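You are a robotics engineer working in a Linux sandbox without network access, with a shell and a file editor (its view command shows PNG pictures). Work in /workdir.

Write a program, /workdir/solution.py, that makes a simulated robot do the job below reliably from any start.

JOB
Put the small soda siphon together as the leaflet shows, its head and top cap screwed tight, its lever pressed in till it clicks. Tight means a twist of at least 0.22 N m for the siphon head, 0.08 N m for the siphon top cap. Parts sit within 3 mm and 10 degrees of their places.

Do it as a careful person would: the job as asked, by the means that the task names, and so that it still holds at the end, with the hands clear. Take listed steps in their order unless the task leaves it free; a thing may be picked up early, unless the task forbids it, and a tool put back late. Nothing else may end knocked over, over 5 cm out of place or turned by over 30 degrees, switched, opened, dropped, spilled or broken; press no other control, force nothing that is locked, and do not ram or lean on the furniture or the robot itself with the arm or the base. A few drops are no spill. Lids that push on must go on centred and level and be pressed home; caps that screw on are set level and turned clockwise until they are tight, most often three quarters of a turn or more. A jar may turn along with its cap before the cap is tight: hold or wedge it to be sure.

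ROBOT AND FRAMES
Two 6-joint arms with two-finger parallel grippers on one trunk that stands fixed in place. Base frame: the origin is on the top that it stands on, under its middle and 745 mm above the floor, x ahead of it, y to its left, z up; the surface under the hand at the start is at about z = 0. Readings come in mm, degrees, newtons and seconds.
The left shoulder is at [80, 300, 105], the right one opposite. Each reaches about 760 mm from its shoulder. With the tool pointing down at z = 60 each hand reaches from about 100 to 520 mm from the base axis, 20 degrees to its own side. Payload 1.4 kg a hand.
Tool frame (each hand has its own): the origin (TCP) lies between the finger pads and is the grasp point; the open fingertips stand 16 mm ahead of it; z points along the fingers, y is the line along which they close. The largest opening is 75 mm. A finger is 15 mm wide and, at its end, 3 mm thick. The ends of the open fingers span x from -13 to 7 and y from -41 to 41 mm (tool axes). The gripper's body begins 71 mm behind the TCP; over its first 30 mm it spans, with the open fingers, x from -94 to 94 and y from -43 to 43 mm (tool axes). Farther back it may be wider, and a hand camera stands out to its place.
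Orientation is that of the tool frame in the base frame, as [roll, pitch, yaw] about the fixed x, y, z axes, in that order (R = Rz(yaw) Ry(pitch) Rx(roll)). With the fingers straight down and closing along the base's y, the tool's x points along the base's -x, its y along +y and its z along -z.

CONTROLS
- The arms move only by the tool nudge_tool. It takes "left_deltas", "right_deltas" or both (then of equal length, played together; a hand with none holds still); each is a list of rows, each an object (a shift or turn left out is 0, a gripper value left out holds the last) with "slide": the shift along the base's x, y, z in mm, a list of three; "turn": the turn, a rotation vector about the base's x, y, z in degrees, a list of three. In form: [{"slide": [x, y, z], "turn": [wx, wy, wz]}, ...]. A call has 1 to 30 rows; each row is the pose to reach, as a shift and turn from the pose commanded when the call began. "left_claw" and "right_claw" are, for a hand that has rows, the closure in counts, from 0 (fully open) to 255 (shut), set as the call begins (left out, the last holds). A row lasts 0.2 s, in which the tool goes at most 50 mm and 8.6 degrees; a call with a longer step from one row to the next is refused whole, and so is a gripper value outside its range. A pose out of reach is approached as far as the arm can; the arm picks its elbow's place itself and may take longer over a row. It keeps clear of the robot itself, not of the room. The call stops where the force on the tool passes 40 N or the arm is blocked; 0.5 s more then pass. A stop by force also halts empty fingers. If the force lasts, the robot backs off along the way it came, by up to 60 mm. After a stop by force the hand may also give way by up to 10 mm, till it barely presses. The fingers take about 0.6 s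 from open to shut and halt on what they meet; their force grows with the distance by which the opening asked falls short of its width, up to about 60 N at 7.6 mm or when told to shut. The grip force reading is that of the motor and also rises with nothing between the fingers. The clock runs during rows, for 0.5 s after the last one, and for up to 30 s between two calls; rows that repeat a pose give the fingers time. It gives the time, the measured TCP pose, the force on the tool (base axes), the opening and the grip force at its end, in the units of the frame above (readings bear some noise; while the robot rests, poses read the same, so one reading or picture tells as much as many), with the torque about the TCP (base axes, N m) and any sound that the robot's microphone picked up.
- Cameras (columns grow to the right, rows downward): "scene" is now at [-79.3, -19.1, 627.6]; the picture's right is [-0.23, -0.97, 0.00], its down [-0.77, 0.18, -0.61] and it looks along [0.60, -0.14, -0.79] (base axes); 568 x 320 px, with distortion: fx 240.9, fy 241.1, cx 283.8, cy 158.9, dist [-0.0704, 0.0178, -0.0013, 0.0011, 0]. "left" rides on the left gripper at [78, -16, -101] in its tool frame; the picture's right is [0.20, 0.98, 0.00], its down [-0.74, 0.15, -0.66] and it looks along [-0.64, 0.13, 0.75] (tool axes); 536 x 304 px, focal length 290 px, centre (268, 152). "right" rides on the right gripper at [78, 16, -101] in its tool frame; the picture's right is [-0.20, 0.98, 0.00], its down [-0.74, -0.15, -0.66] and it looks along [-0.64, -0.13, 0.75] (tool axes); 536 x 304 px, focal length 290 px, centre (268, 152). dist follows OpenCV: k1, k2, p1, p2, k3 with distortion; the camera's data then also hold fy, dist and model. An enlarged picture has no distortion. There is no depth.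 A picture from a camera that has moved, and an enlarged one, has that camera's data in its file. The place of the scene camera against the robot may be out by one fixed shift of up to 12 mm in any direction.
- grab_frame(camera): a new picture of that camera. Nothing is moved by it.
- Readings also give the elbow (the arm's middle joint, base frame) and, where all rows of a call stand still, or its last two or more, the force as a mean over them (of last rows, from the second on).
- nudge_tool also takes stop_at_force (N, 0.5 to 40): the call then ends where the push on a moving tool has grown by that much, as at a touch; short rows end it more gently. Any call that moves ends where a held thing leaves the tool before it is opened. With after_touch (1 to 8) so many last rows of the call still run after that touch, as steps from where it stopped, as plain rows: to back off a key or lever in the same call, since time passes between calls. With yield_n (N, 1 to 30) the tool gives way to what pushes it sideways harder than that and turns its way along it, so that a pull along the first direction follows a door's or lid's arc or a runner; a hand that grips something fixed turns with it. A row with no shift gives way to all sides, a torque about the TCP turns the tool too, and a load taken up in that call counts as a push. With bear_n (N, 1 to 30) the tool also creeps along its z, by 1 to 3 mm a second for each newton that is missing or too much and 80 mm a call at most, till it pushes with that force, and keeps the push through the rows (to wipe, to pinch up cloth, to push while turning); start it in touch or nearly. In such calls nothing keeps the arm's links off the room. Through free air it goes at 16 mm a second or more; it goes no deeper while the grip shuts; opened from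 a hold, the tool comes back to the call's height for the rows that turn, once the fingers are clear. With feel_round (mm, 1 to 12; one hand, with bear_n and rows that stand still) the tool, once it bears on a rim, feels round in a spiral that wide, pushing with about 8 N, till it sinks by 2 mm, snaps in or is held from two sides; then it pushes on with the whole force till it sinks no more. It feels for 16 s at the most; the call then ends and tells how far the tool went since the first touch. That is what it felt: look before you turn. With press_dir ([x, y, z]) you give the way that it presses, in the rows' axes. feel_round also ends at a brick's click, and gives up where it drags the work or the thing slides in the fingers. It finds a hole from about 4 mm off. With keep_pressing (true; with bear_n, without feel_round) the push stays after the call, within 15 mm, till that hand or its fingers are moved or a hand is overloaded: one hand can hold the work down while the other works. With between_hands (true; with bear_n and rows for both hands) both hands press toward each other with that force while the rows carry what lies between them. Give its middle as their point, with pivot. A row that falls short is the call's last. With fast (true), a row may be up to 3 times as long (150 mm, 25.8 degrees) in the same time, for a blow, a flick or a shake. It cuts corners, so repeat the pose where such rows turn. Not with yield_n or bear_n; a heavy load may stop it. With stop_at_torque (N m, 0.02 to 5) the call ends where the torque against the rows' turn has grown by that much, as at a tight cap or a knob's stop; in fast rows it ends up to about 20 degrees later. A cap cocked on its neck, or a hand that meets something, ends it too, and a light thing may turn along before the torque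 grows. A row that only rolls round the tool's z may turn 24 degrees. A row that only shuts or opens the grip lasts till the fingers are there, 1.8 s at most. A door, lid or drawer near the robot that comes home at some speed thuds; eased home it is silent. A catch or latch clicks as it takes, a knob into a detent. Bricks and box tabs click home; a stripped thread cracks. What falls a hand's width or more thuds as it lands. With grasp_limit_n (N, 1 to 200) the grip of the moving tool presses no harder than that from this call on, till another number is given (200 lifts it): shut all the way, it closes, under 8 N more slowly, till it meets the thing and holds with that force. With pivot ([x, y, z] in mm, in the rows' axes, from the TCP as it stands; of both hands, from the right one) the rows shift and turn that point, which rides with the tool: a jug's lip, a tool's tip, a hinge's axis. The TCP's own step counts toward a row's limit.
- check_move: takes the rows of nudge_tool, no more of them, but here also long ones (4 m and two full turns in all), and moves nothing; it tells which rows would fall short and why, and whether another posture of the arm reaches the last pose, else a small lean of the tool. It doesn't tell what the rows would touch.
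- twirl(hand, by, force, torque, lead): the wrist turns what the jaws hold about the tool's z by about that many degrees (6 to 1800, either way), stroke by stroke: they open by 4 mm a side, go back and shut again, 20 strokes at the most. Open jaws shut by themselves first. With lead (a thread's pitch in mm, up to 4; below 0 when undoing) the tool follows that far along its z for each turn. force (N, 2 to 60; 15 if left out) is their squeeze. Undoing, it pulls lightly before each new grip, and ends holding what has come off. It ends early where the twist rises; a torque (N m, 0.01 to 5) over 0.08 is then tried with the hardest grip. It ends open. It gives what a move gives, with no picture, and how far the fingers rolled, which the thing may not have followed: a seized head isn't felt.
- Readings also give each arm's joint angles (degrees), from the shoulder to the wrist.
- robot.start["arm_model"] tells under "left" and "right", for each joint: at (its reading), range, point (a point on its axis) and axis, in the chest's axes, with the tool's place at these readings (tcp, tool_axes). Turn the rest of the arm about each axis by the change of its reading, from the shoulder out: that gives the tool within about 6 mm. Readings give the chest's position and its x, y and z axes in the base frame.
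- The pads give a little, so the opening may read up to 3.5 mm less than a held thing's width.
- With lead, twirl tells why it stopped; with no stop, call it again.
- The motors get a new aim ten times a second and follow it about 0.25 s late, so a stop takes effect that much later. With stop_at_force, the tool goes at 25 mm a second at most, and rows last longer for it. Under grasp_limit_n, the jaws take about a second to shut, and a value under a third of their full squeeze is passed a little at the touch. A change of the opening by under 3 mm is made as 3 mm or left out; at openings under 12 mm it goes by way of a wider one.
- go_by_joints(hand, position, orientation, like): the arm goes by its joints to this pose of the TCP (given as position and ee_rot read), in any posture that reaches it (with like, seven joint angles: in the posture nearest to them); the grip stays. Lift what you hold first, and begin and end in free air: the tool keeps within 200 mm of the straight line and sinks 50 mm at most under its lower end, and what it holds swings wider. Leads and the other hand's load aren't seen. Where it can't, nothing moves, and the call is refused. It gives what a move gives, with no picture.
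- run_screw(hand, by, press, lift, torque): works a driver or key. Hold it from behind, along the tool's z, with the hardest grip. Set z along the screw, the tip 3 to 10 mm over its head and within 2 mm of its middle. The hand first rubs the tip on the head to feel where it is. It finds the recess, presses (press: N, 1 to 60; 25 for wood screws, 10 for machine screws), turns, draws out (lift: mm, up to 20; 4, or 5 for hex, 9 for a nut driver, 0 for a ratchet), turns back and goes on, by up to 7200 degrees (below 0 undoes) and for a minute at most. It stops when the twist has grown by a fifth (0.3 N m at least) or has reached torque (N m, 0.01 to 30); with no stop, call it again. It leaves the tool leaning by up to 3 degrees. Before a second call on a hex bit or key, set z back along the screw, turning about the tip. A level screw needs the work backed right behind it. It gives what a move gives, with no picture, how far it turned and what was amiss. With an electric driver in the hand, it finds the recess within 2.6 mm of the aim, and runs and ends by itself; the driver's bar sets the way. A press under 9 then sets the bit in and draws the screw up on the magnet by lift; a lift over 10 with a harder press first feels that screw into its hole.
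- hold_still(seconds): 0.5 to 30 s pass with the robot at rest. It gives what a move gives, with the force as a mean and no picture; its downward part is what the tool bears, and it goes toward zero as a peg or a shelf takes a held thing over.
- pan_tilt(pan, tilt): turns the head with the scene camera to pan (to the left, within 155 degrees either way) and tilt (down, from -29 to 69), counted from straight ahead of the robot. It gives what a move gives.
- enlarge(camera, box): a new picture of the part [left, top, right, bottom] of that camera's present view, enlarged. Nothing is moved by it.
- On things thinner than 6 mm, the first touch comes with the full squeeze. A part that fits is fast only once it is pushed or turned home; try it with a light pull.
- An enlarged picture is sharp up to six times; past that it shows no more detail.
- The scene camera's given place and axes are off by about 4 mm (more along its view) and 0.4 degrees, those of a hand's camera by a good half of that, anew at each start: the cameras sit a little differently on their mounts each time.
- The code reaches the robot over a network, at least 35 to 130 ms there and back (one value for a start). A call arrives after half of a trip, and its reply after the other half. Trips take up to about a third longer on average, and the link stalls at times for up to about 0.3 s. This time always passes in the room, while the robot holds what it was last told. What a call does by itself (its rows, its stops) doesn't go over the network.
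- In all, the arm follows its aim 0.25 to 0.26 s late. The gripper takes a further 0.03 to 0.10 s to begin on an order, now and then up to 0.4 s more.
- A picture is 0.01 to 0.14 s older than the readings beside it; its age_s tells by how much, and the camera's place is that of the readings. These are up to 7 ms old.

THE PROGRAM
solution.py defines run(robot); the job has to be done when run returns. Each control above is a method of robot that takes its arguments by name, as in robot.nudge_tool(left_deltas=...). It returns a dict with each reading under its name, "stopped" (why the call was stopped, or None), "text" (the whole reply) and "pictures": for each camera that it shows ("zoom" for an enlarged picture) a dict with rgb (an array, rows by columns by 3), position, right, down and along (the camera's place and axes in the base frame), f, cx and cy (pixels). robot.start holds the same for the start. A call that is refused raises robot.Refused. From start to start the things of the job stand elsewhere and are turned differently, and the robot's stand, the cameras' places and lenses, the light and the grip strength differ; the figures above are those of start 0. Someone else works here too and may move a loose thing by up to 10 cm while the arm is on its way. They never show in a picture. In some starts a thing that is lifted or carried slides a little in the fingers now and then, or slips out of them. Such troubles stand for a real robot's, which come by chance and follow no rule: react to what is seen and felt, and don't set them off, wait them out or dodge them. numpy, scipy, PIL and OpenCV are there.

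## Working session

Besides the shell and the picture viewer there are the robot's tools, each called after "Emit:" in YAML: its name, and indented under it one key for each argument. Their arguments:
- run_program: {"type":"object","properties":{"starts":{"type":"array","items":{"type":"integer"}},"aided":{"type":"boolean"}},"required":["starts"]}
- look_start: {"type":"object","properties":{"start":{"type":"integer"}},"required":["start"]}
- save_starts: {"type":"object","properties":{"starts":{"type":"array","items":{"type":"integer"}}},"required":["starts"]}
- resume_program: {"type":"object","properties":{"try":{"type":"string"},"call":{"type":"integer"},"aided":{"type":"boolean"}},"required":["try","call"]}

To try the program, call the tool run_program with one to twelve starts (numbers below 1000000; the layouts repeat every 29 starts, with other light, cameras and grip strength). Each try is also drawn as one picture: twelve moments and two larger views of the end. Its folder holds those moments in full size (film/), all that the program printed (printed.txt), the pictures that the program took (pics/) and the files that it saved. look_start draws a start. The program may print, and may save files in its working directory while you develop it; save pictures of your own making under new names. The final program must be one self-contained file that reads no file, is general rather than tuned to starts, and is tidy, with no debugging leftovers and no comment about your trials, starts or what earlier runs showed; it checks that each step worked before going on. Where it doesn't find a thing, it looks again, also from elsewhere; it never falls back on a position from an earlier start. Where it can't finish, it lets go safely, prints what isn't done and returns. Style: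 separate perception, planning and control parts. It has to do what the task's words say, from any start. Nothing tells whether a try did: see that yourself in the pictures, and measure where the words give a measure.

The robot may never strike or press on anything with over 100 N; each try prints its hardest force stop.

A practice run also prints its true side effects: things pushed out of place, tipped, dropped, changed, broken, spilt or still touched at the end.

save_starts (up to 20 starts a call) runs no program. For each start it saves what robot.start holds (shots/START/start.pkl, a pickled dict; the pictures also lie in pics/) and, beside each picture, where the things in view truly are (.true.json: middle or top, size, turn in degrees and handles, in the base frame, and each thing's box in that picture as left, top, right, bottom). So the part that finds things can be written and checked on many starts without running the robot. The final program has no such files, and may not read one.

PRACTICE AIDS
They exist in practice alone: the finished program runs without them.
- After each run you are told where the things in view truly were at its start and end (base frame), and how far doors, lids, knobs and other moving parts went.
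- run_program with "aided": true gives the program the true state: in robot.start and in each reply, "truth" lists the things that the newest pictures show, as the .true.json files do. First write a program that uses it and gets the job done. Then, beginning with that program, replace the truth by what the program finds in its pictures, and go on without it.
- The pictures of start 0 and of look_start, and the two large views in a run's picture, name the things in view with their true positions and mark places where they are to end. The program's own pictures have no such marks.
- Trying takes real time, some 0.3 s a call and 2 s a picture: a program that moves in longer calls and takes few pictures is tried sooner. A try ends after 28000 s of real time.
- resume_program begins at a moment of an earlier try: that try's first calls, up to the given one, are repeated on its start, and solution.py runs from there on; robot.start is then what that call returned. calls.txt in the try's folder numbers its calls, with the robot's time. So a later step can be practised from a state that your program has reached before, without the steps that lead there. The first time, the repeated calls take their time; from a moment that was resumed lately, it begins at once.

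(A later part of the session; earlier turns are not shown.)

```bash
cd /workdir && cat src/n_siphon.py
```

```text
# =====================================================================================
# Control: putting a part into the siphon, and screwing it down
# =====================================================================================

class Mating:
    """A held part on its way into the siphon. Heights are those of its foot; the bias is how far it hangs from where it is reckoned."""

    def __init__(self, mover, hand, spin):
        self.mover, self.eyes, self.bottle = mover, mover.eyes, mover.world.bottle
        self.hand, self.watcher, self.thing, self.part = hand, mover.partner(hand), hand.load, hand.load.part
        self.spin = spin - heading(self.bottle.T[:3, 0])
        self.top = self.part.gates[0] + 14
        self.cameras = (hand.side, self.watcher.side, 'scene')[self.part.name == 'tube':]
        self.bias, self.offset, self.height, self.lag = np.zeros(3), np.zeros(3), self.top, np.zeros(6)

    def pose_at(self, height):
        return self.bottle.T @ pose(height * EZ, rot_z(self.spin))

    def tool(self, height):
        return shifted(self.pose_at(height), self.offset - self.bias) @ inv(self.thing.in_hand)

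    @property
    def held(self):
        return shifted(self.hand.pose @ self.thing.in_hand, self.bias)

    @property
    def foot(self):
        return self.held[:3, 3] - self.bottle.T[:3, 3]

    @property
    def mouth(self):
        return self.pose_at(self.part.gates[0])[:3, 3]

    def present(self):
        """Bring the part over the siphon, and the other hand's camera to where it sees both from the side."""
        mover, eyes, hand = self.mover, self.eyes, self.hand
        mover.go(hand, hand.joints_for(self.tool(self.top)))
        mover.check_load(hand)
        cameras = [name for name in self.cameras if name != self.watcher.side and eyes.commands(name, self.mouth)]
        seen = hand.side in cameras and eyes.sight(hand, self.bottle)
        if not (self.post_watcher(*cameras[:1]) and eyes.sight(self.watcher, self.bottle) or seen):
            self.bottle.suspect = True
            raise Trouble('the bottle is not where it was')

    def post_watcher(self, camera=None):
        """Take the other hand to a lookout across the view of a camera. Tells whether there is one."""
        hand, watcher = self.hand, self.watcher
        busy = hand.arm_balls(np.array([hand.joints_for(self.tool(z)) for z in np.linspace(self.top, self.part.release, 4)]))
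        blind = camera and heading(self.mouth - self.eyes.camera(camera).eye)
        for lookout in self.mover.planner.lookouts(watcher, self.mouth + 3 * EZ, (30, 45, 60), (185, 215), 10, busy, blind)[:3]:
            watcher.open()
            if self.mover.drive(watcher, lookout.plan):
                return True
        return False

    def views(self, gate, reach):
        """Views of the part over a gate. If the cameras as they stand are not enough, the watcher goes round."""
        for name in self.cameras:
            yield self.eyes.over_siphon(name, self.thing, self.held, gate, reach)
        if self.post_watcher(self.watcher.side):
            yield self.eyes.over_siphon(self.watcher.side, self.thing, self.held, gate, reach)

    def measure(self, gate, reach):
        """See from two sides how the part truly hangs over a gate. Tells whether that worked."""
        T = self.eyes.compare(self.thing, self.views(gate, reach), self.held, gate, reach)
        if T is None:
            return False
        held = self.hand.pose @ self.thing.in_hand
        turn = align(held[:3, 2], T[:3, 2]) if self.thing.body.round else T[:3, :3] @ held[:3, :3].T
        held = turned(held, turn, apply(held, self.part.grip))
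        self.thing.in_hand, self.bias = inv(self.hand.pose) @ held, T[:3, 3] - held[:3, 3]
        print('  foot', self.foot, 'bias', self.bias)
        return True

    def sink(self, height, speed=6.0):
        """Straight down or up, allowing for the lag of the joints."""
        hand = self.hand
        path = [hand.joints_for(self.tool(z)) for z in np.linspace(self.height, height, 2 + int(abs(height - self.height) / 4))]
        self.height = height
        hand.require(hand.follow([hand.aim] + [q + hand.lead(q) + self.lag for q in path[1:]], speed))

    def hover(self, height, across):
        """Come down to a height in free air, again and again till the joints' lag in sinking is learnt."""
        for attempt in range(8):
            self.sink(height + 8)
            self.sink(height)
            miss = self.foot - self.offset - height * EZ
            settled = norm(miss[:2]) < across * max(1.0, attempt / 4) and abs(miss[2]) < 1.8
            self.lag += (0.25 if settled else 0.6) * np.clip(self.hand.joints_for(self.tool(height)) - self.hand.joints, -1.0, 1.0)
            if settled:
                break
        print('  hover', attempt, self.foot)

    def descend(self, height):
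        """Sink till the foot is at a height, pushing no more than gently. Tells whether it got there."""
        self.sink(height, 6.0 if self.height - height < 40 else 10.0)
        if self.foot[2] > height + 1.0:
            self.sink(height - min(self.foot[2] - height, 3.0))
        state(self.hand, f'descend {height} foot {self.foot}')
        return self.foot[2] < height + 2.0

    def insert(self):
        """Take the part down through its gates, to where it is let go."""
        gates = self.part.gates
        try:
            self.hover(gates[0] + 7, 3.0)
            if not (self.measure(gates[0], 4.0) or self.measure(gates[0], 10.0)):
                raise Trouble(f'the {self.part.name} cannot be seen over the siphon')
            for gate, below in zip(gates, [gate + 4 for gate in gates[1:]] + [self.part.release]):
                self.pass_gate(gate, below)
        except Trouble:
            self.hand.exert(self.part.weight, apply(self.thing.in_hand, self.thing.body.centre))
            self.height = self.foot[2]
            self.sink(self.top)
            raise

    def pass_gate(self, gate, below):
        """Line the part up over a gate and peck till it is through. Later rounds try a little to each side."""
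        for attempt in range(6):
            self.offset = np.zeros(3)
            for _ in range(3):
                self.hover(gate + 3, 1.2)
                before = self.bias
                if not self.measure(gate, 3.0) or norm((self.bias - before)[:2]) < 1.2:
                    break
            self.offset = 0.8 * (attempt > 1) * direction(90 * attempt)
            for _ in range(3):
                self.hover(gate + 3, 0.6)
                if self.descend(max(gate - 5, below)) and (below >= gate - 5 or self.descend(below)):
                    return
                self.bottle.landmark = None
        raise Trouble(f'the {self.part.name} does not go in')

    def press_home(self):
        """Push ever harder till there is a click. Tells whether there was one."""
        link = self.mover.link
        link.heard = []
        for force in range(6, 32, 3):
            self.hand.exert(-force, self.part.depth)
            self.sink(self.part.seat)
            state(self.hand, f'press {force} foot {self.foot}')
            if link.heard:
                break
        self.hand.exert()
        self.sink(self.part.seat)
        return bool(link.heard)

    def let_go(self):
        """Open the hand and draw it back. Gives the pose at which the part should sit now."""
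        hand = self.hand
        T = pose(self.mover.planner.site + EZ * (self.part.release if self.part.pitch else self.part.seat), rot_z(heading(self.held[:3, 0])))
        hand.relax()
        hand.open(self.part.opening)
        self.thing.shape, self.bottle.landmark = self.thing.body.shape, None
        hand.line(backed(hand.pose, 35))
        return T


class Turning:
    """A hand that turns a part on the siphon clockwise, in strokes from a first heading to a last one."""

    def __init__(self, mover, hand, part, first, last):
        self.mover, self.world, self.hand, self.part = mover, mover.world, hand, part
        self.first, self.last, self.yaw = first, last, last

    @property
    def height(self):
        return self.world.fitted[self.part.name][2, 3]

    def tool(self, yaw):
        return self.mover.planner.turning_pose(self.part, self.height, yaw)

    def __enter__(self):
        hand = self.hand
        hand.open(self.part.opening)
        self.mover.go(hand, hand.joints_for(backed(self.tool(self.last), 35)))
        self.mover.confirm(hand, self.world.bottle)
        hand.line(self.tool(self.last))
        return self

    def __exit__(self, *_):
        self.hand.relax()
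        self.hand.open(self.part.opening)
        self.hand.line(backed(self.hand.pose, 35))

    def wind_back(self):
        hand = self.hand
        hand.require(hand.sweep([self.tool(yaw) for yaw in np.linspace(self.yaw, self.first, 2 + int((self.first - self.yaw) / 3))]))
        self.yaw = self.first

    def stroke(self, span=None, holder=None):
        """Grip, turn and let go. The fingers slide on a part that is tight. Gives the twist that was felt at the end."""
        hand, part = self.hand, self.part
        span = self.first - self.last if span is None else span
        hand.reach(self.tool(self.first), part.depth, across=1.0, rise=1.5)
        if abs(hand.close(part.squeeze) - part.width + 1) > 4:
            raise Trouble(f'the grip on the {part.name} failed')
        start = hand.pose
        centre, drop = apply(start, part.depth), min(part.pitch / 360, max(0.0, self.height - part.seat) / span) if holder else 0.0
        hand.exert(-1.5, part.depth)
        turns = np.linspace(0, span, 2 + int(span / 2))[1:]
        hand.sweep([shifted(turned(start, rot_z(-turn), centre), -EZ * drop * turn) for turn in turns], turn=5.0)
        turn = -rotvec(hand.pose[:3, :3] @ start[:3, :3].T)[2]
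        twist = (hand.torque[2] - hand.effort(twisting=True)[3] - holder.torque[2]) / 3 if holder else 0.0
        print(f'stroke {part.name} h {self.height:.1f} span {span:.0f} short {span - turn:.1f} twist {twist:.2f} own {hand.torque[2]:.2f} E {hand.effort(twisting=True)[3]:.2f}', *([f'holder {holder.torque[2]:.2f}'] if holder else []), f'w {hand.opening}')
        hand.relax()
        hand.open(part.opening)
        self.yaw = self.first - turn
        self.world.fitted[part.name] = shifted(self.world.fitted[part.name], -EZ * drop * turn)
        if part.name == 'head':
            self.world.bottle.T = self.world.bottle.T @ pose(rotation=rot_z(-turn))
        self.world.bottle.landmark = None
        return twist
```

```bash
cd /workdir && cat src/f_sight.py src/f_scene.py
```

```text
# =====================================================================================
# Perception: taking pictures and measuring in them
# =====================================================================================

def corners_of(balls):
    """Points that span some balls."""
    return (balls[:, None, :3] + balls[:, None, 3:] * np.vstack([np.eye(3), -np.eye(3)])).reshape(-1, 3)


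class Eyes:
    """The three cameras. A hand's camera is placed by the calibration and by the look of its own fingers."""

    def __init__(self, link, hands, calibration, world):
        self.link, self.hands, self.calibration, self.world = link, hands, calibration, world
        self.whole = {name: View(picture) for name, picture in link.readings['pictures'].items()}
        self.mounts = {side: inv(link.poses[side]) @ self.whole[side].frame for side in SIDES}
        self.scene_shift, self.scene_marks = np.zeros(3), []

    def measure_mount(self, hand):
        """Find a camera's place on its hand from the open fingers. Tells whether they were seen well."""
        view = View(self.link.call('grab_frame', camera=hand.side)['pictures'][hand.side], self.mounts[hand.side])
        shape = finger_shape(hand.opening, edges=True).around(view.eye)
        fits = [refine([view], shape, pose(start), np.eye(4), stiffness(2.5, 0.2, 0.2), (12, 8, 5, 3, 2, 1.5))
                for start in [(0, 0, 0), (3, 0, 3), (-3, 0, -3), (3, 0, -3), (-3, 0, 3)]]
        best = max(fits, key=lambda fit: fit.score)
        trace('mount', view, [(shape, best.T)], best)
        if best.score > 0.7:
            self.mounts[hand.side] = inv(best.T) @ view.frame
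        return best.score > 0.7

    def camera(self, name):
        """A camera as it stands now, for working out what it would show."""
        if name in SIDES:
            self.whole[name].frame = self.hands[name].pose @ self.mounts[name]
        return self.whole[name]

    def commands(self, name, point):
        """Whether a camera has a point in view, with no arm in between."""
        camera = self.camera(name)
        arms = [hand.arm_balls(bare=True) for hand in self.hands.values() if hand.side != name]
        return camera.holds(camera.project(point), 8) and not Balls(np.vstack(arms)).hides(point[None], camera.eye)[0]

    def picture(self, name, points=None, margin=0.0):
        """A new view, enlarged to show the points with a margin of so many millimetres."""
        box = None
        if points is not None:
            camera = self.camera(name)
            pixels = camera.project(points)
            scale = camera.scale(np.mean(points, 0))
            half = (pixels.max(0) - pixels.min(0)) / 2 + margin * scale
            half = camera.size / 2 * np.clip(np.max(2 * half / camera.size), max(scale, 1.0) / 6, 1)
            middle = np.clip((pixels.max(0) + pixels.min(0)) / 2, half, camera.size - half)
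            if half[0] < 0.45 * camera.size[0]:
                box = [round(float(v), 1) for v in np.clip(np.r_[middle - half, middle + half], 0, np.tile(camera.size, 2))]
        reply = self.link.call('enlarge', camera=name, box=box) if box else self.link.call('grab_frame', camera=name)
        view = View(reply['pictures']['zoom' if box else name])
        if name in SIDES:
            view.frame = self.hands[name].pose @ self.mounts[name]
        else:
            view.frame = shifted(view.frame, self.scene_shift)
            self.whole[name] = self.whole[name] if box else view
        view.covers = [(finger_shape(hand.opening), hand.pose) for hand in sorted(self.hands.values(), key=lambda hand: hand.side != name)
                       if hand.side == name or points is not None and norm(hand.pose[:3, 3] - np.mean(points, 0)) < 130]
        return view

    def note(self, thing, T, camera, view):
        """Take down where a search has found a thing."""
        if camera == 'scene':
            thing.place(T, self.scene_doubt)
            thing.scene_ray = view.eye - self.scene_shift, unit(apply(T, thing.shape.middle) - view.eye)
        else:
            shift, lean = self.calibration.doubt(camera, self.hands[camera].joints)
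            thing.place(T, min(25.0, 4 + 2 * shift + math.radians(2 * lean) * norm(T[:3, 3] - view.eye)))
        thing.landmark = None

    @property
    def scene_doubt(self):
        return (18.0, 11.0, 8.0, 6.0)[min(len(self.scene_marks), 3)]

    def _follow_landmarks(self):
        """Bring the landmarks' things, the scene camera's place and the things that only it has seen up to date."""
        H, g = np.eye(3) / 9.0 ** 2, np.zeros(3)
        for (eye, ray), mark, height in self.scene_marks:
            weight = (np.eye(3) - np.outer(ray, ray)) / 3.0 ** 2
            H, g = H + weight, g + weight @ (np.append(self.calibration.landmarks[mark]['place'], height) - eye)
        self.scene_shift = np.linalg.solve(H, g)
        for thing in self.world.loose():
            middle = apply(thing.T, thing.shape.middle)
            if thing.landmark is not None:
                thing.T = shifted(thing.T, np.append(self.calibration.landmarks[thing.landmark]['place'] - middle[:2], 0))
            elif thing.scene_ray is not None:
                eye, ray = thing.scene_ray[0] + self.scene_shift, thing.scene_ray[1]
                thing.T, thing.doubt = shifted(thing.T, eye + ray * (middle[2] - eye[2]) / ray[2] - middle), self.scene_doubt

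    def sight(self, hand, thing, reach=None):
        """Find a thing on the table near where it was, with a hand's camera. Tells whether it was there."""
        slack = 2.5 * self.calibration.doubt(hand.side, hand.joints)[0]
        reach = thing.doubt + 4 + slack if reach is None else reach
        shape = self.world.siphon_shape() if thing is self.world.bottle else thing.shape
        balls = self.world.balls_of(thing)
        view = self.picture(hand.side, corners_of(balls[balls[:, 2] > balls[:, 2].max() - 70]), reach)
        if hand.load:
            view.covers.append((hand.load.shape, hand.pose @ hand.load.in_hand))
        steady = thing.standing and thing.name not in ('tube', 'spring')
        middle, turns = apply(thing.T, shape.middle), (0,)
        if thing.doubt > 5 and (thing.name == 'spring' or thing is self.world.bottle and 'head' in self.world.fitted):
            turns = range(0, 360, 30 if thing.name == 'spring' else 12)
        elif thing.doubt > 5 and not (thing.body.round and thing.standing):
            turns = (0, -8, 8, -16, 16)
        guesses = [turned(thing.T, rot_z(turn), middle) for turn in turns]
        sight = unit(middle - view.eye)
        K = stiffness(reach, 0.1 if thing.name == 'tube' and thing.standing else 4, 20, rise=reach if steady or sight[2] > -0.5 else 0.1 + slack / 8)
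        if not steady and sight[2] > -0.5:
            K[:3, :3] += np.outer(sight, sight) / (0.3 * thing.doubt) ** 2
        fit = locate([view], shape, guesses, reach, K, tries=8 if thing.name == 'spring' else 4)
        trace('sight ' + thing.name, view, [(shape, fit.T)], fit)
        if fit.score < (0.33 if thing.name in ('tube', 'spring') else 0.42):
            return False
        before, ray, mark = hand.pose, thing.scene_ray, None
        if steady:
            fit.covariance[:3, :3] += np.outer(middle - view.eye, middle - view.eye) * 0.006 ** 2
            mark = self.calibration.add(hand.side, hand.joints, fit, shape.middle, thing.landmark)
        T = hand.pose @ inv(before) @ fit.T
        thing.place(T if mark is None and thing is not self.world.bottle else settled(thing.body, T), 1.0)
        if mark is not None and ray is not None and norm(apply(thing.T, shape.middle) - middle) < 30:
            self.scene_marks.append((ray, mark, thing.shape.middle[2]))
        thing.landmark = mark
        self._follow_landmarks()
        return True

    def glance(self, hand, thing):
        """Sight a thing if it lies well within the view of a hand's camera. Tells whether it was seen."""
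        camera, middle = self.camera(hand.side), apply(thing.T, thing.shape.middle)
        fingers = Balls(moved_balls(hand.pose, hand.balls()))
        return (40 < camera.depth(middle) < 450 and camera.holds(camera.project(middle), 30)
                and not fingers.hides(middle[None], camera.eye)[0] and self.sight(hand, thing))

    def inspect(self, hand, reach=5.0):
        """Measure how a hand holds its load. Tells whether the load was seen."""
        thing, guess, across = hand.load, hand.pose @ hand.load.in_hand, hand.pose[:3, 1]
        balls = moved_balls(guess, thing.body.balls)
        view = self.picture(hand.side, corners_of(balls[np.linalg.norm(balls[:, :3] - hand.pose[:3, 3], axis=1) < 75]), reach + 2)
        guesses = [turned(hand.pose @ thing.in_hand, rot(across * turn), hand.pose[:3, 3]) for turn in ((0, -6, 6) if reach < 8 else range(-36, 37, 6))]
        fit = locate([view], thing.shape, guesses, reach, stiffness(reach, 1.5, 5, across, rise=0.8))
        trace('inspect ' + thing.name, view, [(thing.shape, fit.T)], fit)
        seen = fit.score > (0.33 if thing.name in ('tube', 'spring') else 0.4)
        if seen:
            print('   in hand change', rotvec(inv(hand.pose) @ fit.T @ inv(thing.in_hand)), apply(inv(hand.pose) @ fit.T, thing.part.grip) - apply(thing.in_hand, thing.part.grip))
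            thing.in_hand = inv(hand.pose) @ fit.T
        return seen

    def over_siphon(self, name, thing, guess, mouth, reach):
        """A view of a part over the siphon, its camera shifted so that it shows the siphon where that is reckoned to be; or None."""
        shape, siphon, T = thing.shape, self.world.siphon_shape(thing.name).around(mouth * EZ), self.world.bottle.T
        if not self.commands(name, apply(T, (0, 0, mouth - 4))):
            return None
        wide = self.scene_doubt + 3 if name == 'scene' else 5.0
        top = guess[:3, 3] + EZ * max(55 if thing.name == 'tube' else 16, mouth + 12 - guess[2, 3])
        view = self.picture(name, np.array([apply(T, (0, 0, mouth - 16)), top]), max(wide, reach))
        fit = locate([view], siphon, [T], wide, stiffness(wide, 1, 3), [(shape, guess)])
        trace(f'siphon {name}', view, [(siphon, fit.T)], fit)
        if fit.score < 0.42 or fit.count < 40:
            return None
        move = apply(T, siphon.middle) - apply(fit.T, siphon.middle)
        view.frame = shifted(view.frame, move)
        if name in SIDES:
            view.covers[0] = view.covers[0][0], shifted(view.covers[0][1], move)
        view.covers.append((siphon, T))
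        return view

    def compare(self, thing, views, guess, gate, reach):
        """A part's pose over the siphon, from the first two of some views that agree on it from different sides; or None."""
        spot = EZ * max(0.0, gate - 12 - guess[2, 3])
        shape, place, earlier = thing.shape.around(spot), apply(guess, spot), []
        for view in filter(None, views):
            sight = unit(place - view.eye)
            fit = locate([view], shape, [guess], reach, stiffness(reach, 2, 2, sight, rise=1.5))
            trace('single', view, [(shape, fit.T)], fit)
            if fit.score < 0.3:
                continue
            weight = (np.eye(3) - np.outer(sight, sight)) / 0.3 ** 2
            pull = weight @ (apply(fit.T, spot) - place)
            for first, first_sight, first_weight, first_pull in earlier:
                if norm(cross(sight, first_sight)) > 0.5:
                    move = np.linalg.solve(weight + first_weight + np.diag([reach ** -2, reach ** -2, 1.5 ** -2]), pull + first_pull)
                    fit = refine([first, view], shape, shifted(guess, move), K=stiffness(1.5, 1.0, 3.0), reaches=(5, 3, 2, 1.5))
                    scores = [judge([one], shape, fit.T)[0] for one in (first, view)]
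                    print('   compare', apply(fit.T, spot) - place, rotvec(fit.T[:3, :3] @ guess[:3, :3].T), np.array(scores))
                    if min(scores) > 0.3:
                        return fit.T
            earlier.append((view, sight, weight, pull))
        return None

    def seated(self, thing, cameras, guess, any_spin=False):
        """The pose of a part that sits on the siphon's axis at about a guessed height, by the first camera that sees it; or None."""
        mouth = min(thing.part.gates[-1], guess[2, 3] + 10) if thing.name != 'tube' else thing.part.gates[0]
        turns = range(0, 360, 30) if thing.name == 'spring' else range(0, 360, 12) if any_spin and thing.name == 'head' else (0,)
        for name in cameras:
            view = self.over_siphon(name, thing, guess, mouth, 14.0 if thing.name != 'head' else 30.0)
            if view is not None:
                shape = thing.shape.around(EZ * max(0.0, mouth - guess[2, 3]))
                fit = locate([view], shape, [guess @ pose(rotation=rot_z(turn)) for turn in turns], 6.0, stiffness(0.5, 1.5, 10, rise=6))
                trace('seated ' + thing.name, view, [(shape, fit.T)], fit)
                if fit.score > 0.4 and norm((apply(fit.T, shape.middle) - apply(guess, shape.middle))[:2]) < 3:
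                    return fit.T
        return None


# =====================================================================================
# Perception: what is known of the table and the things on it
# =====================================================================================

def disc(radius):
    return cv2.getStructuringElement(cv2.MORPH_ELLIPSE, (2 * radius + 1, 2 * radius + 1))


class Ground:
    """A map of the table. What is neither bare top nor beyond an open edge counts as clutter of some height."""

    CELL, CORNER, SIZE = 5.0, np.array([-300.0, -900.0]), (290, 370)
    CLUTTER_HEIGHT = 300.0

    def __init__(self):
        cells = np.stack(np.meshgrid(*map(np.arange, self.SIZE), indexing='ij'), -1)
        self.points = np.dstack([self.CORNER + self.CELL * cells, np.zeros(self.SIZE)])
        self.ahead = (np.abs(self.points[..., 0] - 270) < 130) & (np.abs(self.points[..., 1]) < 200)
        self.bare = np.zeros(self.SIZE, bool)
        self.top, self.inset, self.room, self.walls = None, None, None, []

    def lookup(self, grid, points):
        cells = np.moveaxis((np.asarray(points)[..., :2] - self.CORNER) / self.CELL, -1, 0)
        return ndimage.map_coordinates(grid, cells.reshape(2, -1), order=1, mode='nearest').reshape(cells.shape[1:])

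    def distance(self, p):
        return np.maximum(self.lookup(self.room, p), p[..., 2] - self.CLUTTER_HEIGHT)

    def _signed(self, mask):
        return self.CELL * (ndimage.distance_transform_edt(mask) - ndimage.distance_transform_edt(~mask))

    def learn(self, view):
        """Add the bare top that a wide view shows, and find the table's edges."""
        seen = view.holds(view.project(self.points))
        warmth = view.sample(view.tints(0.8), self.points)[..., 0]
        warm = seen & (warmth > np.median(warmth[seen & self.ahead]) - 0.12)
        labels, _ = ndimage.label(cv2.morphologyEx(warm.astype(np.uint8), cv2.MORPH_OPEN, disc(3)))
        self.bare |= labels == 1 + np.argmax(np.bincount(labels[self.ahead], minlength=2)[1:])
        closed = cv2.morphologyEx(self.bare.astype(np.uint8), cv2.MORPH_CLOSE, disc(10))
        self.top = self.bare | (cv2.erode(closed, disc(5)) > 0)
        self.inset = self._signed(np.pad(self.top[1:-1, 1:-1], 1))
        free = self.top | (self.points[..., 0] < 40)
        for base in ARM_BASE.values():
            free |= np.linalg.norm(self.points[..., :2] - base[:2], axis=2) < 120
        self.walls = []
        for plane, shade in self._edges(np.where(seen, view.sample(view.tone(0.8), self.points)[..., 0], np.nan)):
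            if shade < -0.22:
                self.walls.append(plane)
            else:
                free |= self.points @ plane[:3] + plane[3] < 25
        self.room = self._signed(free)

    def _edges(self, brightness):
        """The table's long straight edges as planes that face inward, each with the shade beyond it, which shows a wall."""
        hull = cv2.approxPolyDP(cv2.convexHull(np.argwhere(self.bare).astype(np.int32)), 2.5, True)[:, 0]
        corners = np.c_[self.CORNER + self.CELL * hull, np.zeros(len(hull))]
        for a, b in zip(corners, np.roll(corners, 1, 0)):
            inward = unit(cross(EZ, b - a))
            inward *= np.sign(inward @ (corners.mean(0) - a))
            points = a + _spaced(norm(b - a), 10)[:, None] * (b - a)
            points = points[self.lookup(self.bare.astype(float), points + 20 * inward) > 0.5]
            shade = self.lookup(brightness, points - 15 * inward) - self.lookup(brightness, points - 70 * inward)
            if np.isfinite(shade).sum() >= 28:
                yield np.append(inward, -inward @ a), np.nanmedian(shade)


class Thing:
    """A thing as last seen: its pose T on the table, or in_hand in the tool's frame, and how far off that may be."""

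    def __init__(self, body):
        self.body, self.name, self.shape, self.part = body, body.name, body.shape, PARTS.get(body.name)
        self.T = self.in_hand = self.landmark = self.scene_ray = None
        self.doubt = 0.0
        self.suspect = self.tumbled = False

    @property
    def standing(self):
        return self.T[2, 2] > 0.98

    @property
    def centre(self):
        return apply(self.T, self.body.centre)

    def place(self, T, doubt):
        self.T, self.doubt, self.scene_ray, self.suspect = T, doubt, None, False

    def lose(self):
        self.T = self.landmark = self.scene_ray = None
        self.shape, self.suspect, self.tumbled = self.body.shape, False, True


def settled(body, T):
    """T laid on the table in the nearest of the body's resting poses."""
    if body.round:
        rest = min(body.rests, key=lambda rest: abs(rest[2, 2] - T[2, 2]))
        up = rest[2, :3] if abs(rest[2, 2]) > 0.99 else rot_z(heading(T[2, :3]) - heading(rest[2, :3])) @ rest[2, :3]
    else:
        rest = max(body.rests, key=lambda rest: rest[2, :3] @ T[2, :3])
        up = rest[2, :3]
    centre = apply(T, body.centre)
    return shifted(turned(T, align(T[:3, :3] @ up, EZ), centre), EZ * (apply(rest, body.centre) - centre)[2])


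class World:
    """The table, the things, and the parts that have been fitted, each with its pose on the bottle."""

    def __init__(self):
        self.ground = Ground()
        self.things = {name: Thing(body) for name, body in BODIES.items()}
        self.bottle = self.things['bottle']
        self.fitted = {}

    def loose(self):
        return [thing for thing in self.things.values() if thing.T is not None and thing.name not in self.fitted]

    def supposing(self, name, T):
        """A copy to plan in, with one thing elsewhere."""
        twin = copy.copy(self)
        twin.things = {key: copy.copy(thing) for key, thing in self.things.items()}
        twin.bottle = twin.things['bottle']
        twin.things[name].place(T, 2.0)
        return twin

    def fit(self, thing, T):
        """Take down that a part sits on the siphon at about a pose. The bottle's own x follows the spout."""
        if thing.name == 'head':
            self.bottle.T = pose(self.bottle.T[:3, 3], rot_z(heading(T[:3, 0])))
        spin = 180 if thing.name == 'lever' else heading(T[:3, 0]) - heading(self.bottle.T[:3, 0])
        self.fitted[thing.name] = pose((0, 0, max(T[2, 3], thing.part.seat)), rot_z(spin))

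    def members(self):
        return {'bottle': np.eye(4), **self.fitted}

    def siphon_shape(self, without=None):
        hidden = [without] + [name for cover, names in COVERED.items() if cover in self.fitted for name in names]
        shown = {name: T for name, T in self.members().items() if name not in hidden}
        top = max(T[2, 3] + BODIES[name].balls[:, 2].max() for name, T in shown.items() if name != 'plunger')
        return Group([(SHAPES[name], T) for name, T in shown.items()], (0, 0, top - 3))

    def own_balls(self, thing):
        """The balls that cover a thing, in its own frame. The bottle has those of its parts, too."""
        if thing is self.bottle:
            return np.vstack([moved_balls(T, BODIES[name].balls) for name, T in self.members().items()])
        return thing.body.balls

    def balls_of(self, thing):
        return moved_balls(thing.T, self.own_balls(thing))
```

```bash
cd /workdir && cat src/m_moves.py src/c_parts.py
```

```text
# =====================================================================================
# Control: moving through the room, picking up and putting down
# =====================================================================================

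class Mover:
    """The two arms at work among the things. Each of its moves leaves the hands in free air, also where it fails."""

    def __init__(self, robot):
        self.link = Link(robot)
        self.world = World()
        self.calibration = Calibration()
        self.hands = {side: Hand(self.link, self.calibration.models[side]) for side in SIDES}
        self.eyes = Eyes(self.link, self.hands, self.calibration, self.world)
        self.planner = Planner(self.world, self.hands)
        self.tried = []

    def partner(self, hand):
        return self.hands[other(hand.side)]

    @staticmethod
    def rise(hand, height=285.0):
        """Straight up from whatever is between the fingers, leaning no more than the wrist needs."""
        start, lean, poses = hand.pose, 0.0, []
        axis = direction(heading(start[:3, 3] - ARM_BASE[hand.side]) - 90)
        for z in np.arange(start[2, 3] + 5, height, 5.0):
            while True:
                T = pose((*start[:2, 3], z), rot(axis * lean) @ start[:3, :3])
                if joint_margin(hand.model.joints_for(T)) > 3 or lean > 60:
                    break
                lean += 0.5
            poses.append(T)
        if poses:
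            hand.require(hand.sweep(poses, speed=25.0))

    def drive(self, hand, goal):
        """Take an arm to a posture on a free path, if there is one. Tells whether there was."""
        space = self.planner.space(hand, busy=self.partner(hand).arm_balls())
        for margin in (22.0, 9.0) if space.gaps(goal)[0, -2] > -3 else ():
            path = plan_path(space, hand.joints, goal, margin)
            if path is not None:
                hand.travel(path)
                return True
        return False

    def go(self, hand, goal):
        """Take an arm to a posture. An idle partner makes way."""
        partner, there = self.partner(hand), hand.arm_balls(goal)
        crowded = (Balls(partner.arm_balls()).distance(there[:, :3]) - there[:, 3]).min() < 55
        if crowded and partner.idle or not self.drive(hand, goal):
            if partner.idle:
                self.rest(partner, there)
            if not self.drive(hand, goal):
                raise Trouble(f'there is no free path for the {hand.side} arm')

    def rest(self, hand, shun=None):
        goal = self.planner.rests(hand, shun)
        if np.abs(goal - hand.joints).max() > 4 and not self.drive(hand, goal):
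            raise Trouble(f'the {hand.side} arm cannot get out of the way')

    def confirm(self, hand, thing, reach=None):
        if not self.eyes.sight(hand, thing, reach):
            thing.suspect = True
            raise Trouble(f'the {thing.name} is not where it was')

    def find_seated(self, thing, guess, any_spin=False):
        """The pose of a part that should sit on the siphon, seen from as many lookouts as it takes; or None."""
        T = self.eyes.seated(thing, SIDES, guess, any_spin)
        point, blind = self.planner.site + EZ * thing.part.gates[0], None
        for hand in list(self.hands.values()) * 2:
            if T is None:
                for lookout in self.planner.lookouts(hand, point, (25, 35, 45), (190, 220), 12, self.partner(hand).arm_balls(), blind)[:1]:
                    hand.open()
                    self.go(hand, lookout.plan)
                    T, blind = self.eyes.seated(thing, (hand.side,), guess, any_spin), heading(point - self.eyes.camera(hand.side).eye)
        return T

    def look_down_on(self, hand, thing):
        """Sight a thing from above, where its known height tells how far away it is."""
        for lookout in self.planner.lookouts(hand, apply(thing.T, thing.shape.middle), (0, 12, 24, 33), (210, 260), 25)[:1]:
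            self.go(hand, lookout.plan)
            if thing.name == 'tube' and self.world.things['stand'].T is not None:
                self.eyes.glance(hand, self.world.things['stand'])
            self.confirm(hand, thing)

    def approach(self, thing, choose):
        """Bring a hand before the best of some grasps, and choose anew by what it sees from there. Gives the hand and the grasp."""
        def standoff(option):
            return backed(thing.T @ option.plan.tool, option.plan.part.standoff)

        def wariness(option):
            return 7 * sum(hand is option.hand and np.all(np.less(gap(T, standoff(option)), (40, 25))) for hand, T in failures)

        for option in choose()[:1]:
            option.hand.open()
            self.look_down_on(option.hand, thing)
        failures, hand = list(self.tried), None
        for _ in range(4):
            options = best_first(option._replace(merit=option.merit - wariness(option)) for option in choose())
            if not options:
                break
            for option in options:
                if option.hand is hand and option.merit > options[0].merit - 6 and np.all(np.less(gap(hand.pose, standoff(option)), (28, 20))):
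                    return hand, option.plan
            merit, hand, grasp = options[0]
            print('approach', thing.name, hand.side, len(options), f'merit {merit:.0f} lean {grasp.lean}', hand.model.joints_for(thing.T @ grasp.tool))
            self.tried.append((hand, standoff(options[0])))
            hand.open(grasp.part.opening)
            self.go(hand, hand.joints_for(standoff(options[0])))
            self.confirm(hand, thing)
            reach = Balls(moved_balls(thing.T @ grasp.tool, hand.balls()))
            for neighbour in self.world.loose():
                balls = self.world.balls_of(neighbour)
                if 2 < neighbour.doubt and (reach.distance(balls[:, :3]) - balls[:, 3]).min() < neighbour.doubt + 2:
                    self.eyes.glance(hand, neighbour)
        raise Trouble(f'there is no way to grip the {thing.name}')

    def pick(self, thing, choose):
        """Pick a thing up from the table by one of the grasps that choose offers. Gives the hand and the grasp."""
        hand, grasp = self.approach(thing, choose)
        part = grasp.part
        hand.open(part.opening)
        try:
            hand.line(backed(thing.T @ grasp.tool, part.standoff - 26))
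            self.confirm(hand, thing, 5)
            hand.reach(thing.T @ grasp.tool, part.depth, across=0.7, rise=0.7, speed=8)
            state(hand, 'at grasp')
            self.grip(hand, thing, part)
        except Trouble:
            thing.suspect, thing.landmark = True, None
            hand.open(part.opening)
            hand.line(backed(hand.pose, part.standoff))
            raise
        hand.line(shifted(hand.pose, EZ * part.lift), speed=8)
        state(hand, 'lifted')
        self.check_load(hand)
        self.tried = []
        return hand, grasp

    @staticmethod
    def grip(hand, thing, part):
        in_hand = inv(hand.pose) @ thing.T
        if part.name == 'seal':
            hand.pinch(part.width - 3.5)
            in_hand = in_hand @ pose(rotation=rot_z(heading(in_hand[1, :3]) - 90))
            thing.shape = Squashed(thing.body.shape, (hand.opening + 1.8) / part.width)
        elif not part.width - 5 < hand.close(part.squeeze) < part.width + 3:
            state(hand, 'bad grip')
            raise Trouble(f'the grip on the {thing.name} failed')
        thing.in_hand = shifted(in_hand, -EY * apply(in_hand, part.grip)[1])
        thing.T = thing.landmark = thing.scene_ray = None
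        hand.load, hand.width = thing, hand.opening
        hand.exert(part.weight, apply(thing.in_hand, thing.body.centre))

    def check_load(self, hand):
        """See how a hand holds its load now. If that is gone, the hand opens."""
        thing = hand.load
        held = hand.opening > hand.width - min(4.0, hand.width / 2)
        seen = held and (self.eyes.inspect(hand) or self.eyes.inspect(hand, 14.0))
        if not held or not seen and thing.name == 'seal':
            hand.open(thing.part.opening)
            thing.lose()
            raise Trouble(f'the {thing.name} has left the hand')
        return seen

    def put_down(self, hand, part, T):
        """Stand the load at a pose on the table, from a little above it."""
        thing = hand.load
        self.check_load(hand)
        hand.reach(shifted(T, 5 * EZ) @ inv(thing.in_hand), across=2.0, speed=8)
        hand.line(shifted(T, -2.5 * EZ) @ inv(thing.in_hand), speed=5, keep_lag=True)
        state(hand, 'put down')
        hand.relax()
        thing.place(settled(thing.body, hand.pose @ thing.in_hand), 4.0)
        thing.shape = thing.body.shape
        hand.open(part.opening)
        hand.line(backed(hand.pose, part.standoff))
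        self.confirm(hand, thing)

    def carry_bottle(self, site):
        hand, grasp = self.pick(self.world.bottle, lambda: self.planner.carries(site))
        if self.partner(hand).idle:
            self.rest(self.partner(hand), hand.arm_balls(np.array([hand.joints_for(T @ grasp.tool) for T in grasp.sequel])))
        route = [T @ inv(hand.load.in_hand) for T in grasp.sequel]
        hand.line(route[0])
        hand.require(hand.sweep([blend(a, b, t) for a, b in zip(route, route[1:]) for t in (0.25, 0.5, 0.75, 1)], speed=20, turn=5))
        self.put_down(hand, grasp.part, pose(site, rot_z(heading(grasp.sequel[-1][:3, 0]))))

    def reset(self, thing):
        """Lay a thing down elsewhere, turned so that it can be picked for fitting."""
        hand, grasp = self.pick(thing, lambda: self.planner.resettings(thing))
        self.go(hand, hand.joints_for(shifted(grasp.sequel @ grasp.tool, EZ * grasp.part.lift)))
        self.put_down(hand, grasp.part, grasp.sequel)

    def lay_down(self, hand):
        """Get rid of a hand's load, gently."""
        part = hand.load.part
        for _, _, T in self.planner.riddances(hand)[:3]:
            if self.drive(hand, hand.joints_for(shifted(T, EZ * part.lift) @ inv(hand.load.in_hand))):
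                return self.put_down(hand, part, T)
        raise Trouble(f'there is no place to lay the {part.name} down')

    @contextlib.contextmanager
    def holding(self, hand, hold):
        """Hold the bottle by its body meanwhile."""
        bottle, hold = self.world.bottle, shifted(hold, -self.planner.site)
        hand.open()
        self.go(hand, hand.joints_for(backed(shifted(hold, self.planner.site), 60)))
        self.confirm(hand, bottle)
        try:
            hand.line(backed(shifted(hold, self.planner.site), 45))
            hand.reach(shifted(hold, self.planner.site), speed=8)
            if abs(hand.close(40) - bottle.part.width + 1) > 5:
                raise Trouble('the grip on the bottle failed')
            hand.relax()
            state(hand, 'holding')
            bottle.landmark = None
            yield
        finally:
            bottle.landmark = None
            hand.relax()
            hand.open()
            hand.line(backed(hand.pose, 60))


# =====================================================================================
# The parts. Each has its origin at its foot and z upward, as it sits in the siphon
# =====================================================================================

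def _head():
    body = Lathe([(0, 25, 0), (15.3, 25, 0), (15.3, 1.2, 1), (16.3, 0, 0.6), (20, 0, 1), (20, 30, 1), (13, 33, 0.7),
                  (13, 59, 1), (8.7, 59, 0.8), (8, 58, 0.4), (8, 34, 0), (0, 34, 0)])
    spout = [rod((14, 0, 24.8), (44, 0, 28.6), 4.0), rod((44, 0, 28.6), (55.5, 0, 13.5), 4.0, 1.0)]
    lines = [[(-12.6, -3.3, 46), (-12.6, 3.3, 46)]]
    for y in (-3.3, 3.3):
        lines += [[(-12.6, y, 46), (-12.6, y, 59)], [(-12.6, y, 59), (-8, y, 59)]]
    return Shape([body] + spout, (0, 0, 35), box(-20, -4, -3.3, 3.3, 46, 70), lines)


def _lever():
    ring = Lathe([(3.1, 0, 0), (7, 0, 1), (7, 5, 1), (3.7, 5, 0.5), (3.1, 4.4, 1)])
    ends = [[(x, -6.7, 0.1), (x, 6.7, 0.1), (x, 6.7, top), (x, -6.7, top)] for x, top in ((20.7, 9.1), (58.8, 13.4))]
    return Shape([ring, box(6, 21, -2.45, 2.45, 0, 5), Block(*ends, 0.6)], (22, 0, 4))


SHAPES = {
    'bottle': Shape([Lathe([(0, 0, 0), (31, 0, 0.3), (33, 3, 0), (33, 121, 0), (28.8, 137, 0), (14.1, 156.6, 0), (14.1, 172, 0),
                            (14.9, 172, 1), (14.9, 183.5, 0.7), (14.3, 185, 0.5), (9.3, 185, 0.4), (9, 160, 0), (0, 160, 0)])],
                    (0, 0, 178)),
    'seal': Shape([Lathe([(4.5, 0, 0), (8.5, 0, 1), (8.5, 6, 0), (14, 6, 1), (14, 11, 1), (5.6, 11, 0.7), (4.5, 10, 1)])], (0, 0, 8)),
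    'tube': Shape([Lathe([(0, 0, 0), (2.8, 0, 1), (4, 4, 0), (4, 165, 0), (10.8, 165, 1), (10.8, 168, 1), (6, 168, 0.5), (6, 175, 0.5),
                          (5, 176, 0.5), (0, 176, 0)])], (0, 0, 168)),
    'head': _head(),
    'plunger': Shape([Lathe([(0, 0, 0), (6.8, 0, 1), (6.8, 3, 0), (7, 3, 1), (7, 12.2, 1), (2.55, 12.2, 0.5), (2.55, 37.1, 0.5),
                             (1.7, 38, 0.5), (0, 38, 0)])], (0, 0, 15)),
    'lever': _lever(),
    'spring': Shape([Coil(5.3, 0.75, [(0, 0.75), (0.75, 1.05), (5.2, 13.95), (5.95, 14.25)])], (0, 0, 7.5)),
    'cap': Shape([Lathe([(0, 0, 0), (17, 0, 1), (17, 23.2, 1), (12, 25.7, 0), (6, 27.4, 0), (0, 28, 0)])], (0, 0, 14)),
    'stand': Shape([Lathe([(0, 0, 0), (40, 0, 1), (40, 10, 0.5), (38, 12, 0.5), (21, 12, 0.5), (21, 50, 1), (5, 50, 0.5)])], (0, 0, 25)),
}


def finger_shape(opening, edges=False):
    """Both fingers in the tool's frame: as a cover for what lies behind them, or with the edges that their camera sees."""
    solids, lines = [], []
    for s in (-1, 1):
        def at(x, out, z):
            return x, s * (opening / 2 + out), z

        def section(back, z, inner, outer):
            return [at(back, inner, z), at(6.3, inner, z), at(6.3, outer, z), at(back, outer, z)]
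        if edges:
            outer = [at(5.85, 2.75, 14.3), at(5.85, 7.5, -12.2), at(5.9, 25.1, -54.3), at(5.9, 25.1, -62.2)]
            lines += list(zip(outer, outer[1:]))
            if opening > 40:
                lines += [(at(5.85, -0.4, 14.3), at(-7.7, 0, 14.3)), (at(-7.7, 0, 14.3), at(-42, 1.65, -25.7))]
        else:
            middle = section(-31, -12, 0.5, 8.2)
            solids += [Block(section(-7.7, 15, -0.4, 3.2), middle, 0), Block(middle, section(-75, -62, 2.5, 29), 0)]
    return Shape(solids or [box(0, 1, 0, 1, -200, -199, 0)], (0, 0, -5), lines=lines)


def _stack(radius, low, high, step=None):
    heights = np.linspace(low, high, max(2, int((high - low) / (step or 0.8 * radius)) + 2))
    return [(0, 0, z, radius) for z in heights]


def _wreath(radius, size, z, count=8):
    return [(*(radius - size) * direction(360 * k / count)[:2], z, size) for k in range(count)]


def _rest(height, tilt=0.0, roll=0.0):
    return pose((0, 0, height), rot_y(tilt) @ rot_z(roll))


class Body:
    """How a thing looks and lies: the balls that cover it, its tint against the table, its area in view and its resting poses."""

    def __init__(self, name, balls, tint, area, rests, centre):
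        self.name, self.shape, self.balls = name, SHAPES[name], np.array(balls, float)
        self.tint, self.area, self.rests, self.centre = np.array(tint), area, rests, np.array(centre, float)
        self.round = name not in ('head', 'lever')
        self.radius = float(np.max(np.linalg.norm(self.balls[:, :3] - self.centre, axis=1) + self.balls[:, 3]))


BODIES = {body.name: body for body in [
    Body('bottle', _stack(34, 30, 118, 15) + _wreath(34, 12, 11) + [(0, 0, 140, 22)] + _stack(15.5, 160, 172) + _wreath(15.5, 6, 180, 6),
         tint=(-1.0, 0.14), area=8000, rests=[_rest(0)], centre=(0, 0, 80)),
    Body('stand', _wreath(40, 7, 6, 16) + _wreath(28, 9, 6) + _wreath(21, 10, 22, 6) + _wreath(21, 10, 42, 6),
         tint=(0.42, 0.07), area=4500, rests=[_rest(0)], centre=(0, 0, 18)),
    Body('tube', _stack(4.5, 4.5, 160, 8) + [(0, 0, 167, 11)],
         tint=(-0.17, 0), area=1500, rests=[_rest(12), _rest(3.8, 87.6)], centre=(0, 0, 100)),
    Body('head', _wreath(20.5, 9, 8) + _wreath(20.5, 9, 23) + _stack(13.5, 36, 47) + _wreath(13.5, 5, 55, 6)
         + [(26, 0, 26.5, 5), (35, 0, 27.5, 5), (44, 0, 28, 5), (49, 0, 22, 5), (55, 0, 15, 5.5)],
         tint=(-0.25, 0), area=2000, centre=(3, 0, 25),
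         rests=[_rest(26.5, 103.6, 69), _rest(26.5, 103.6, -69), _rest(20, 89.5, 73), _rest(20, 89.5, -73), _rest(0), _rest(59, 180)]),
    Body('cap', _wreath(17.3, 8, 7.5) + _wreath(17.3, 8, 18) + [(0, 0, 17, 11)],
         tint=(0.8, -0.44), area=1200, rests=[_rest(0), _rest(17, 90), _rest(28, 180)], centre=(0, 0, 14)),
    Body('lever', _wreath(7.2, 3, 2.5, 5) + [(11, 0, 2.5, 3.5), (17, 0, 2.5, 3.5)] + [(x, 0, 6.5, 7.5) for x in (26, 35, 44, 54)],
         tint=(0.8, -0.44), area=750, centre=(31, 0, 6),
         rests=[_rest(0), _rest(6.9, 90, 90), _rest(6.9, 90, -90), _rest(6.7, 173.6, 180)]),
    Body('seal', _wreath(14, 4, 7.5) + [(0, 0, 5.5, 5.5)],
         tint=(0.77, -0.21), area=550, rests=[_rest(0), _rest(14, 90), _rest(11, 180)], centre=(0, 0, 7)),
    Body('plunger', [(0, 0, 6.5, 7.5)] + _stack(3, 15, 35, 5),
         tint=(0.97, 0.3), area=300, rests=[_rest(0), _rest(7, 90), _rest(9, 100)], centre=(0, 0, 13)),
    Body('spring', _wreath(7, 2.5, 2.5, 6) + _wreath(7, 2.5, 7.5, 6) + _wreath(7, 2.5, 12.5, 6),
         tint=(-0.2, 0), area=170, rests=[_rest(0), _rest(6, 90)], centre=(0, 0, 7.5)),
]}


class Part:
    """How a part is handled. Its grip point meets the tool's point depth. Heights are those of its foot on the standing
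    bottle: where it sits in the end, the narrow gates that it passes on the way down, and where it is let go."""

    def __init__(self, name, width, grip, depth, squeeze, leans, seat=0.0, gates=(), release=0.0, **more):
        self.name, self.body = name, BODIES[name]
        self.width, self.grip, self.depth = width, np.array(grip, float), np.array(depth, float)
        self.squeeze, self.leans, self.seat, self.gates, self.release = squeeze, leans, seat, gates, release
        self.opening = more.get('opening', min(75.0, width + 22.0))
        self.standoff, self.lift = more.get('standoff', 50.0), more.get('lift', 25.0)
        self.weight, self.pitch, self.steepest = more.get('weight', 0.0), more.get('pitch', 0.0), more.get('steepest', 110)


PARTS = {part.name: part for part in [
    Part('bottle', 66, (0, 0, 106), (-1, 0, 5), 50, (60, 68, 76), weight=3.8, standoff=70, lift=20),
    Part('seal', 28, (0, 0, 9.2), (2, 0, 12.5), 15, (26, 32, 38), seat=179, gates=(185,), release=181.5),
    Part('tube', 21.6, (0, 0, 166.5), (0, 0, 9), 30, (70, 76, 64), seat=25, gates=(190,), release=35, lift=60),
    Part('head', 26, (0, 0, 49), (-1, 0, 8), 58, (40, 50, 60), seat=172.5, gates=(201, 190), release=181, weight=0.7, pitch=3, opening=44),
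    Part('plunger', 5.1, (0, 0, 33.5), (1, 0, 10.5), 20, (36, 41, 47), seat=205, gates=(231.5,), release=209),
    Part('lever', 13.2, (30, 0, 8), (1, 0, 12), 45, (36, 41, 47), seat=218, gates=(243, 231.5), release=222),
    Part('spring', 12, (0, 0, 12), (1.5, 0, 11.5), 12, (36, 41, 47), seat=223, gates=(243,), release=227),
    Part('cap', 34, (0, 0, 18), (-1, 0, 7), 25, (38, 44, 52), seat=224, gates=(243, 231.5), release=228.5, pitch=1.5, opening=50),
]}
SPARE_GRIPS = {'head': [Part('head', 40, (0, 0, 9), (-1, 0, 8), 45, (), weight=0.7, opening=58, steepest=180)]}
COVERED = {'head': ('seal', 'tube'), 'cap': ('plunger', 'spring')}
ORDER = ('seal', 'tube', 'head', 'plunger', 'lever', 'spring', 'cap')
```

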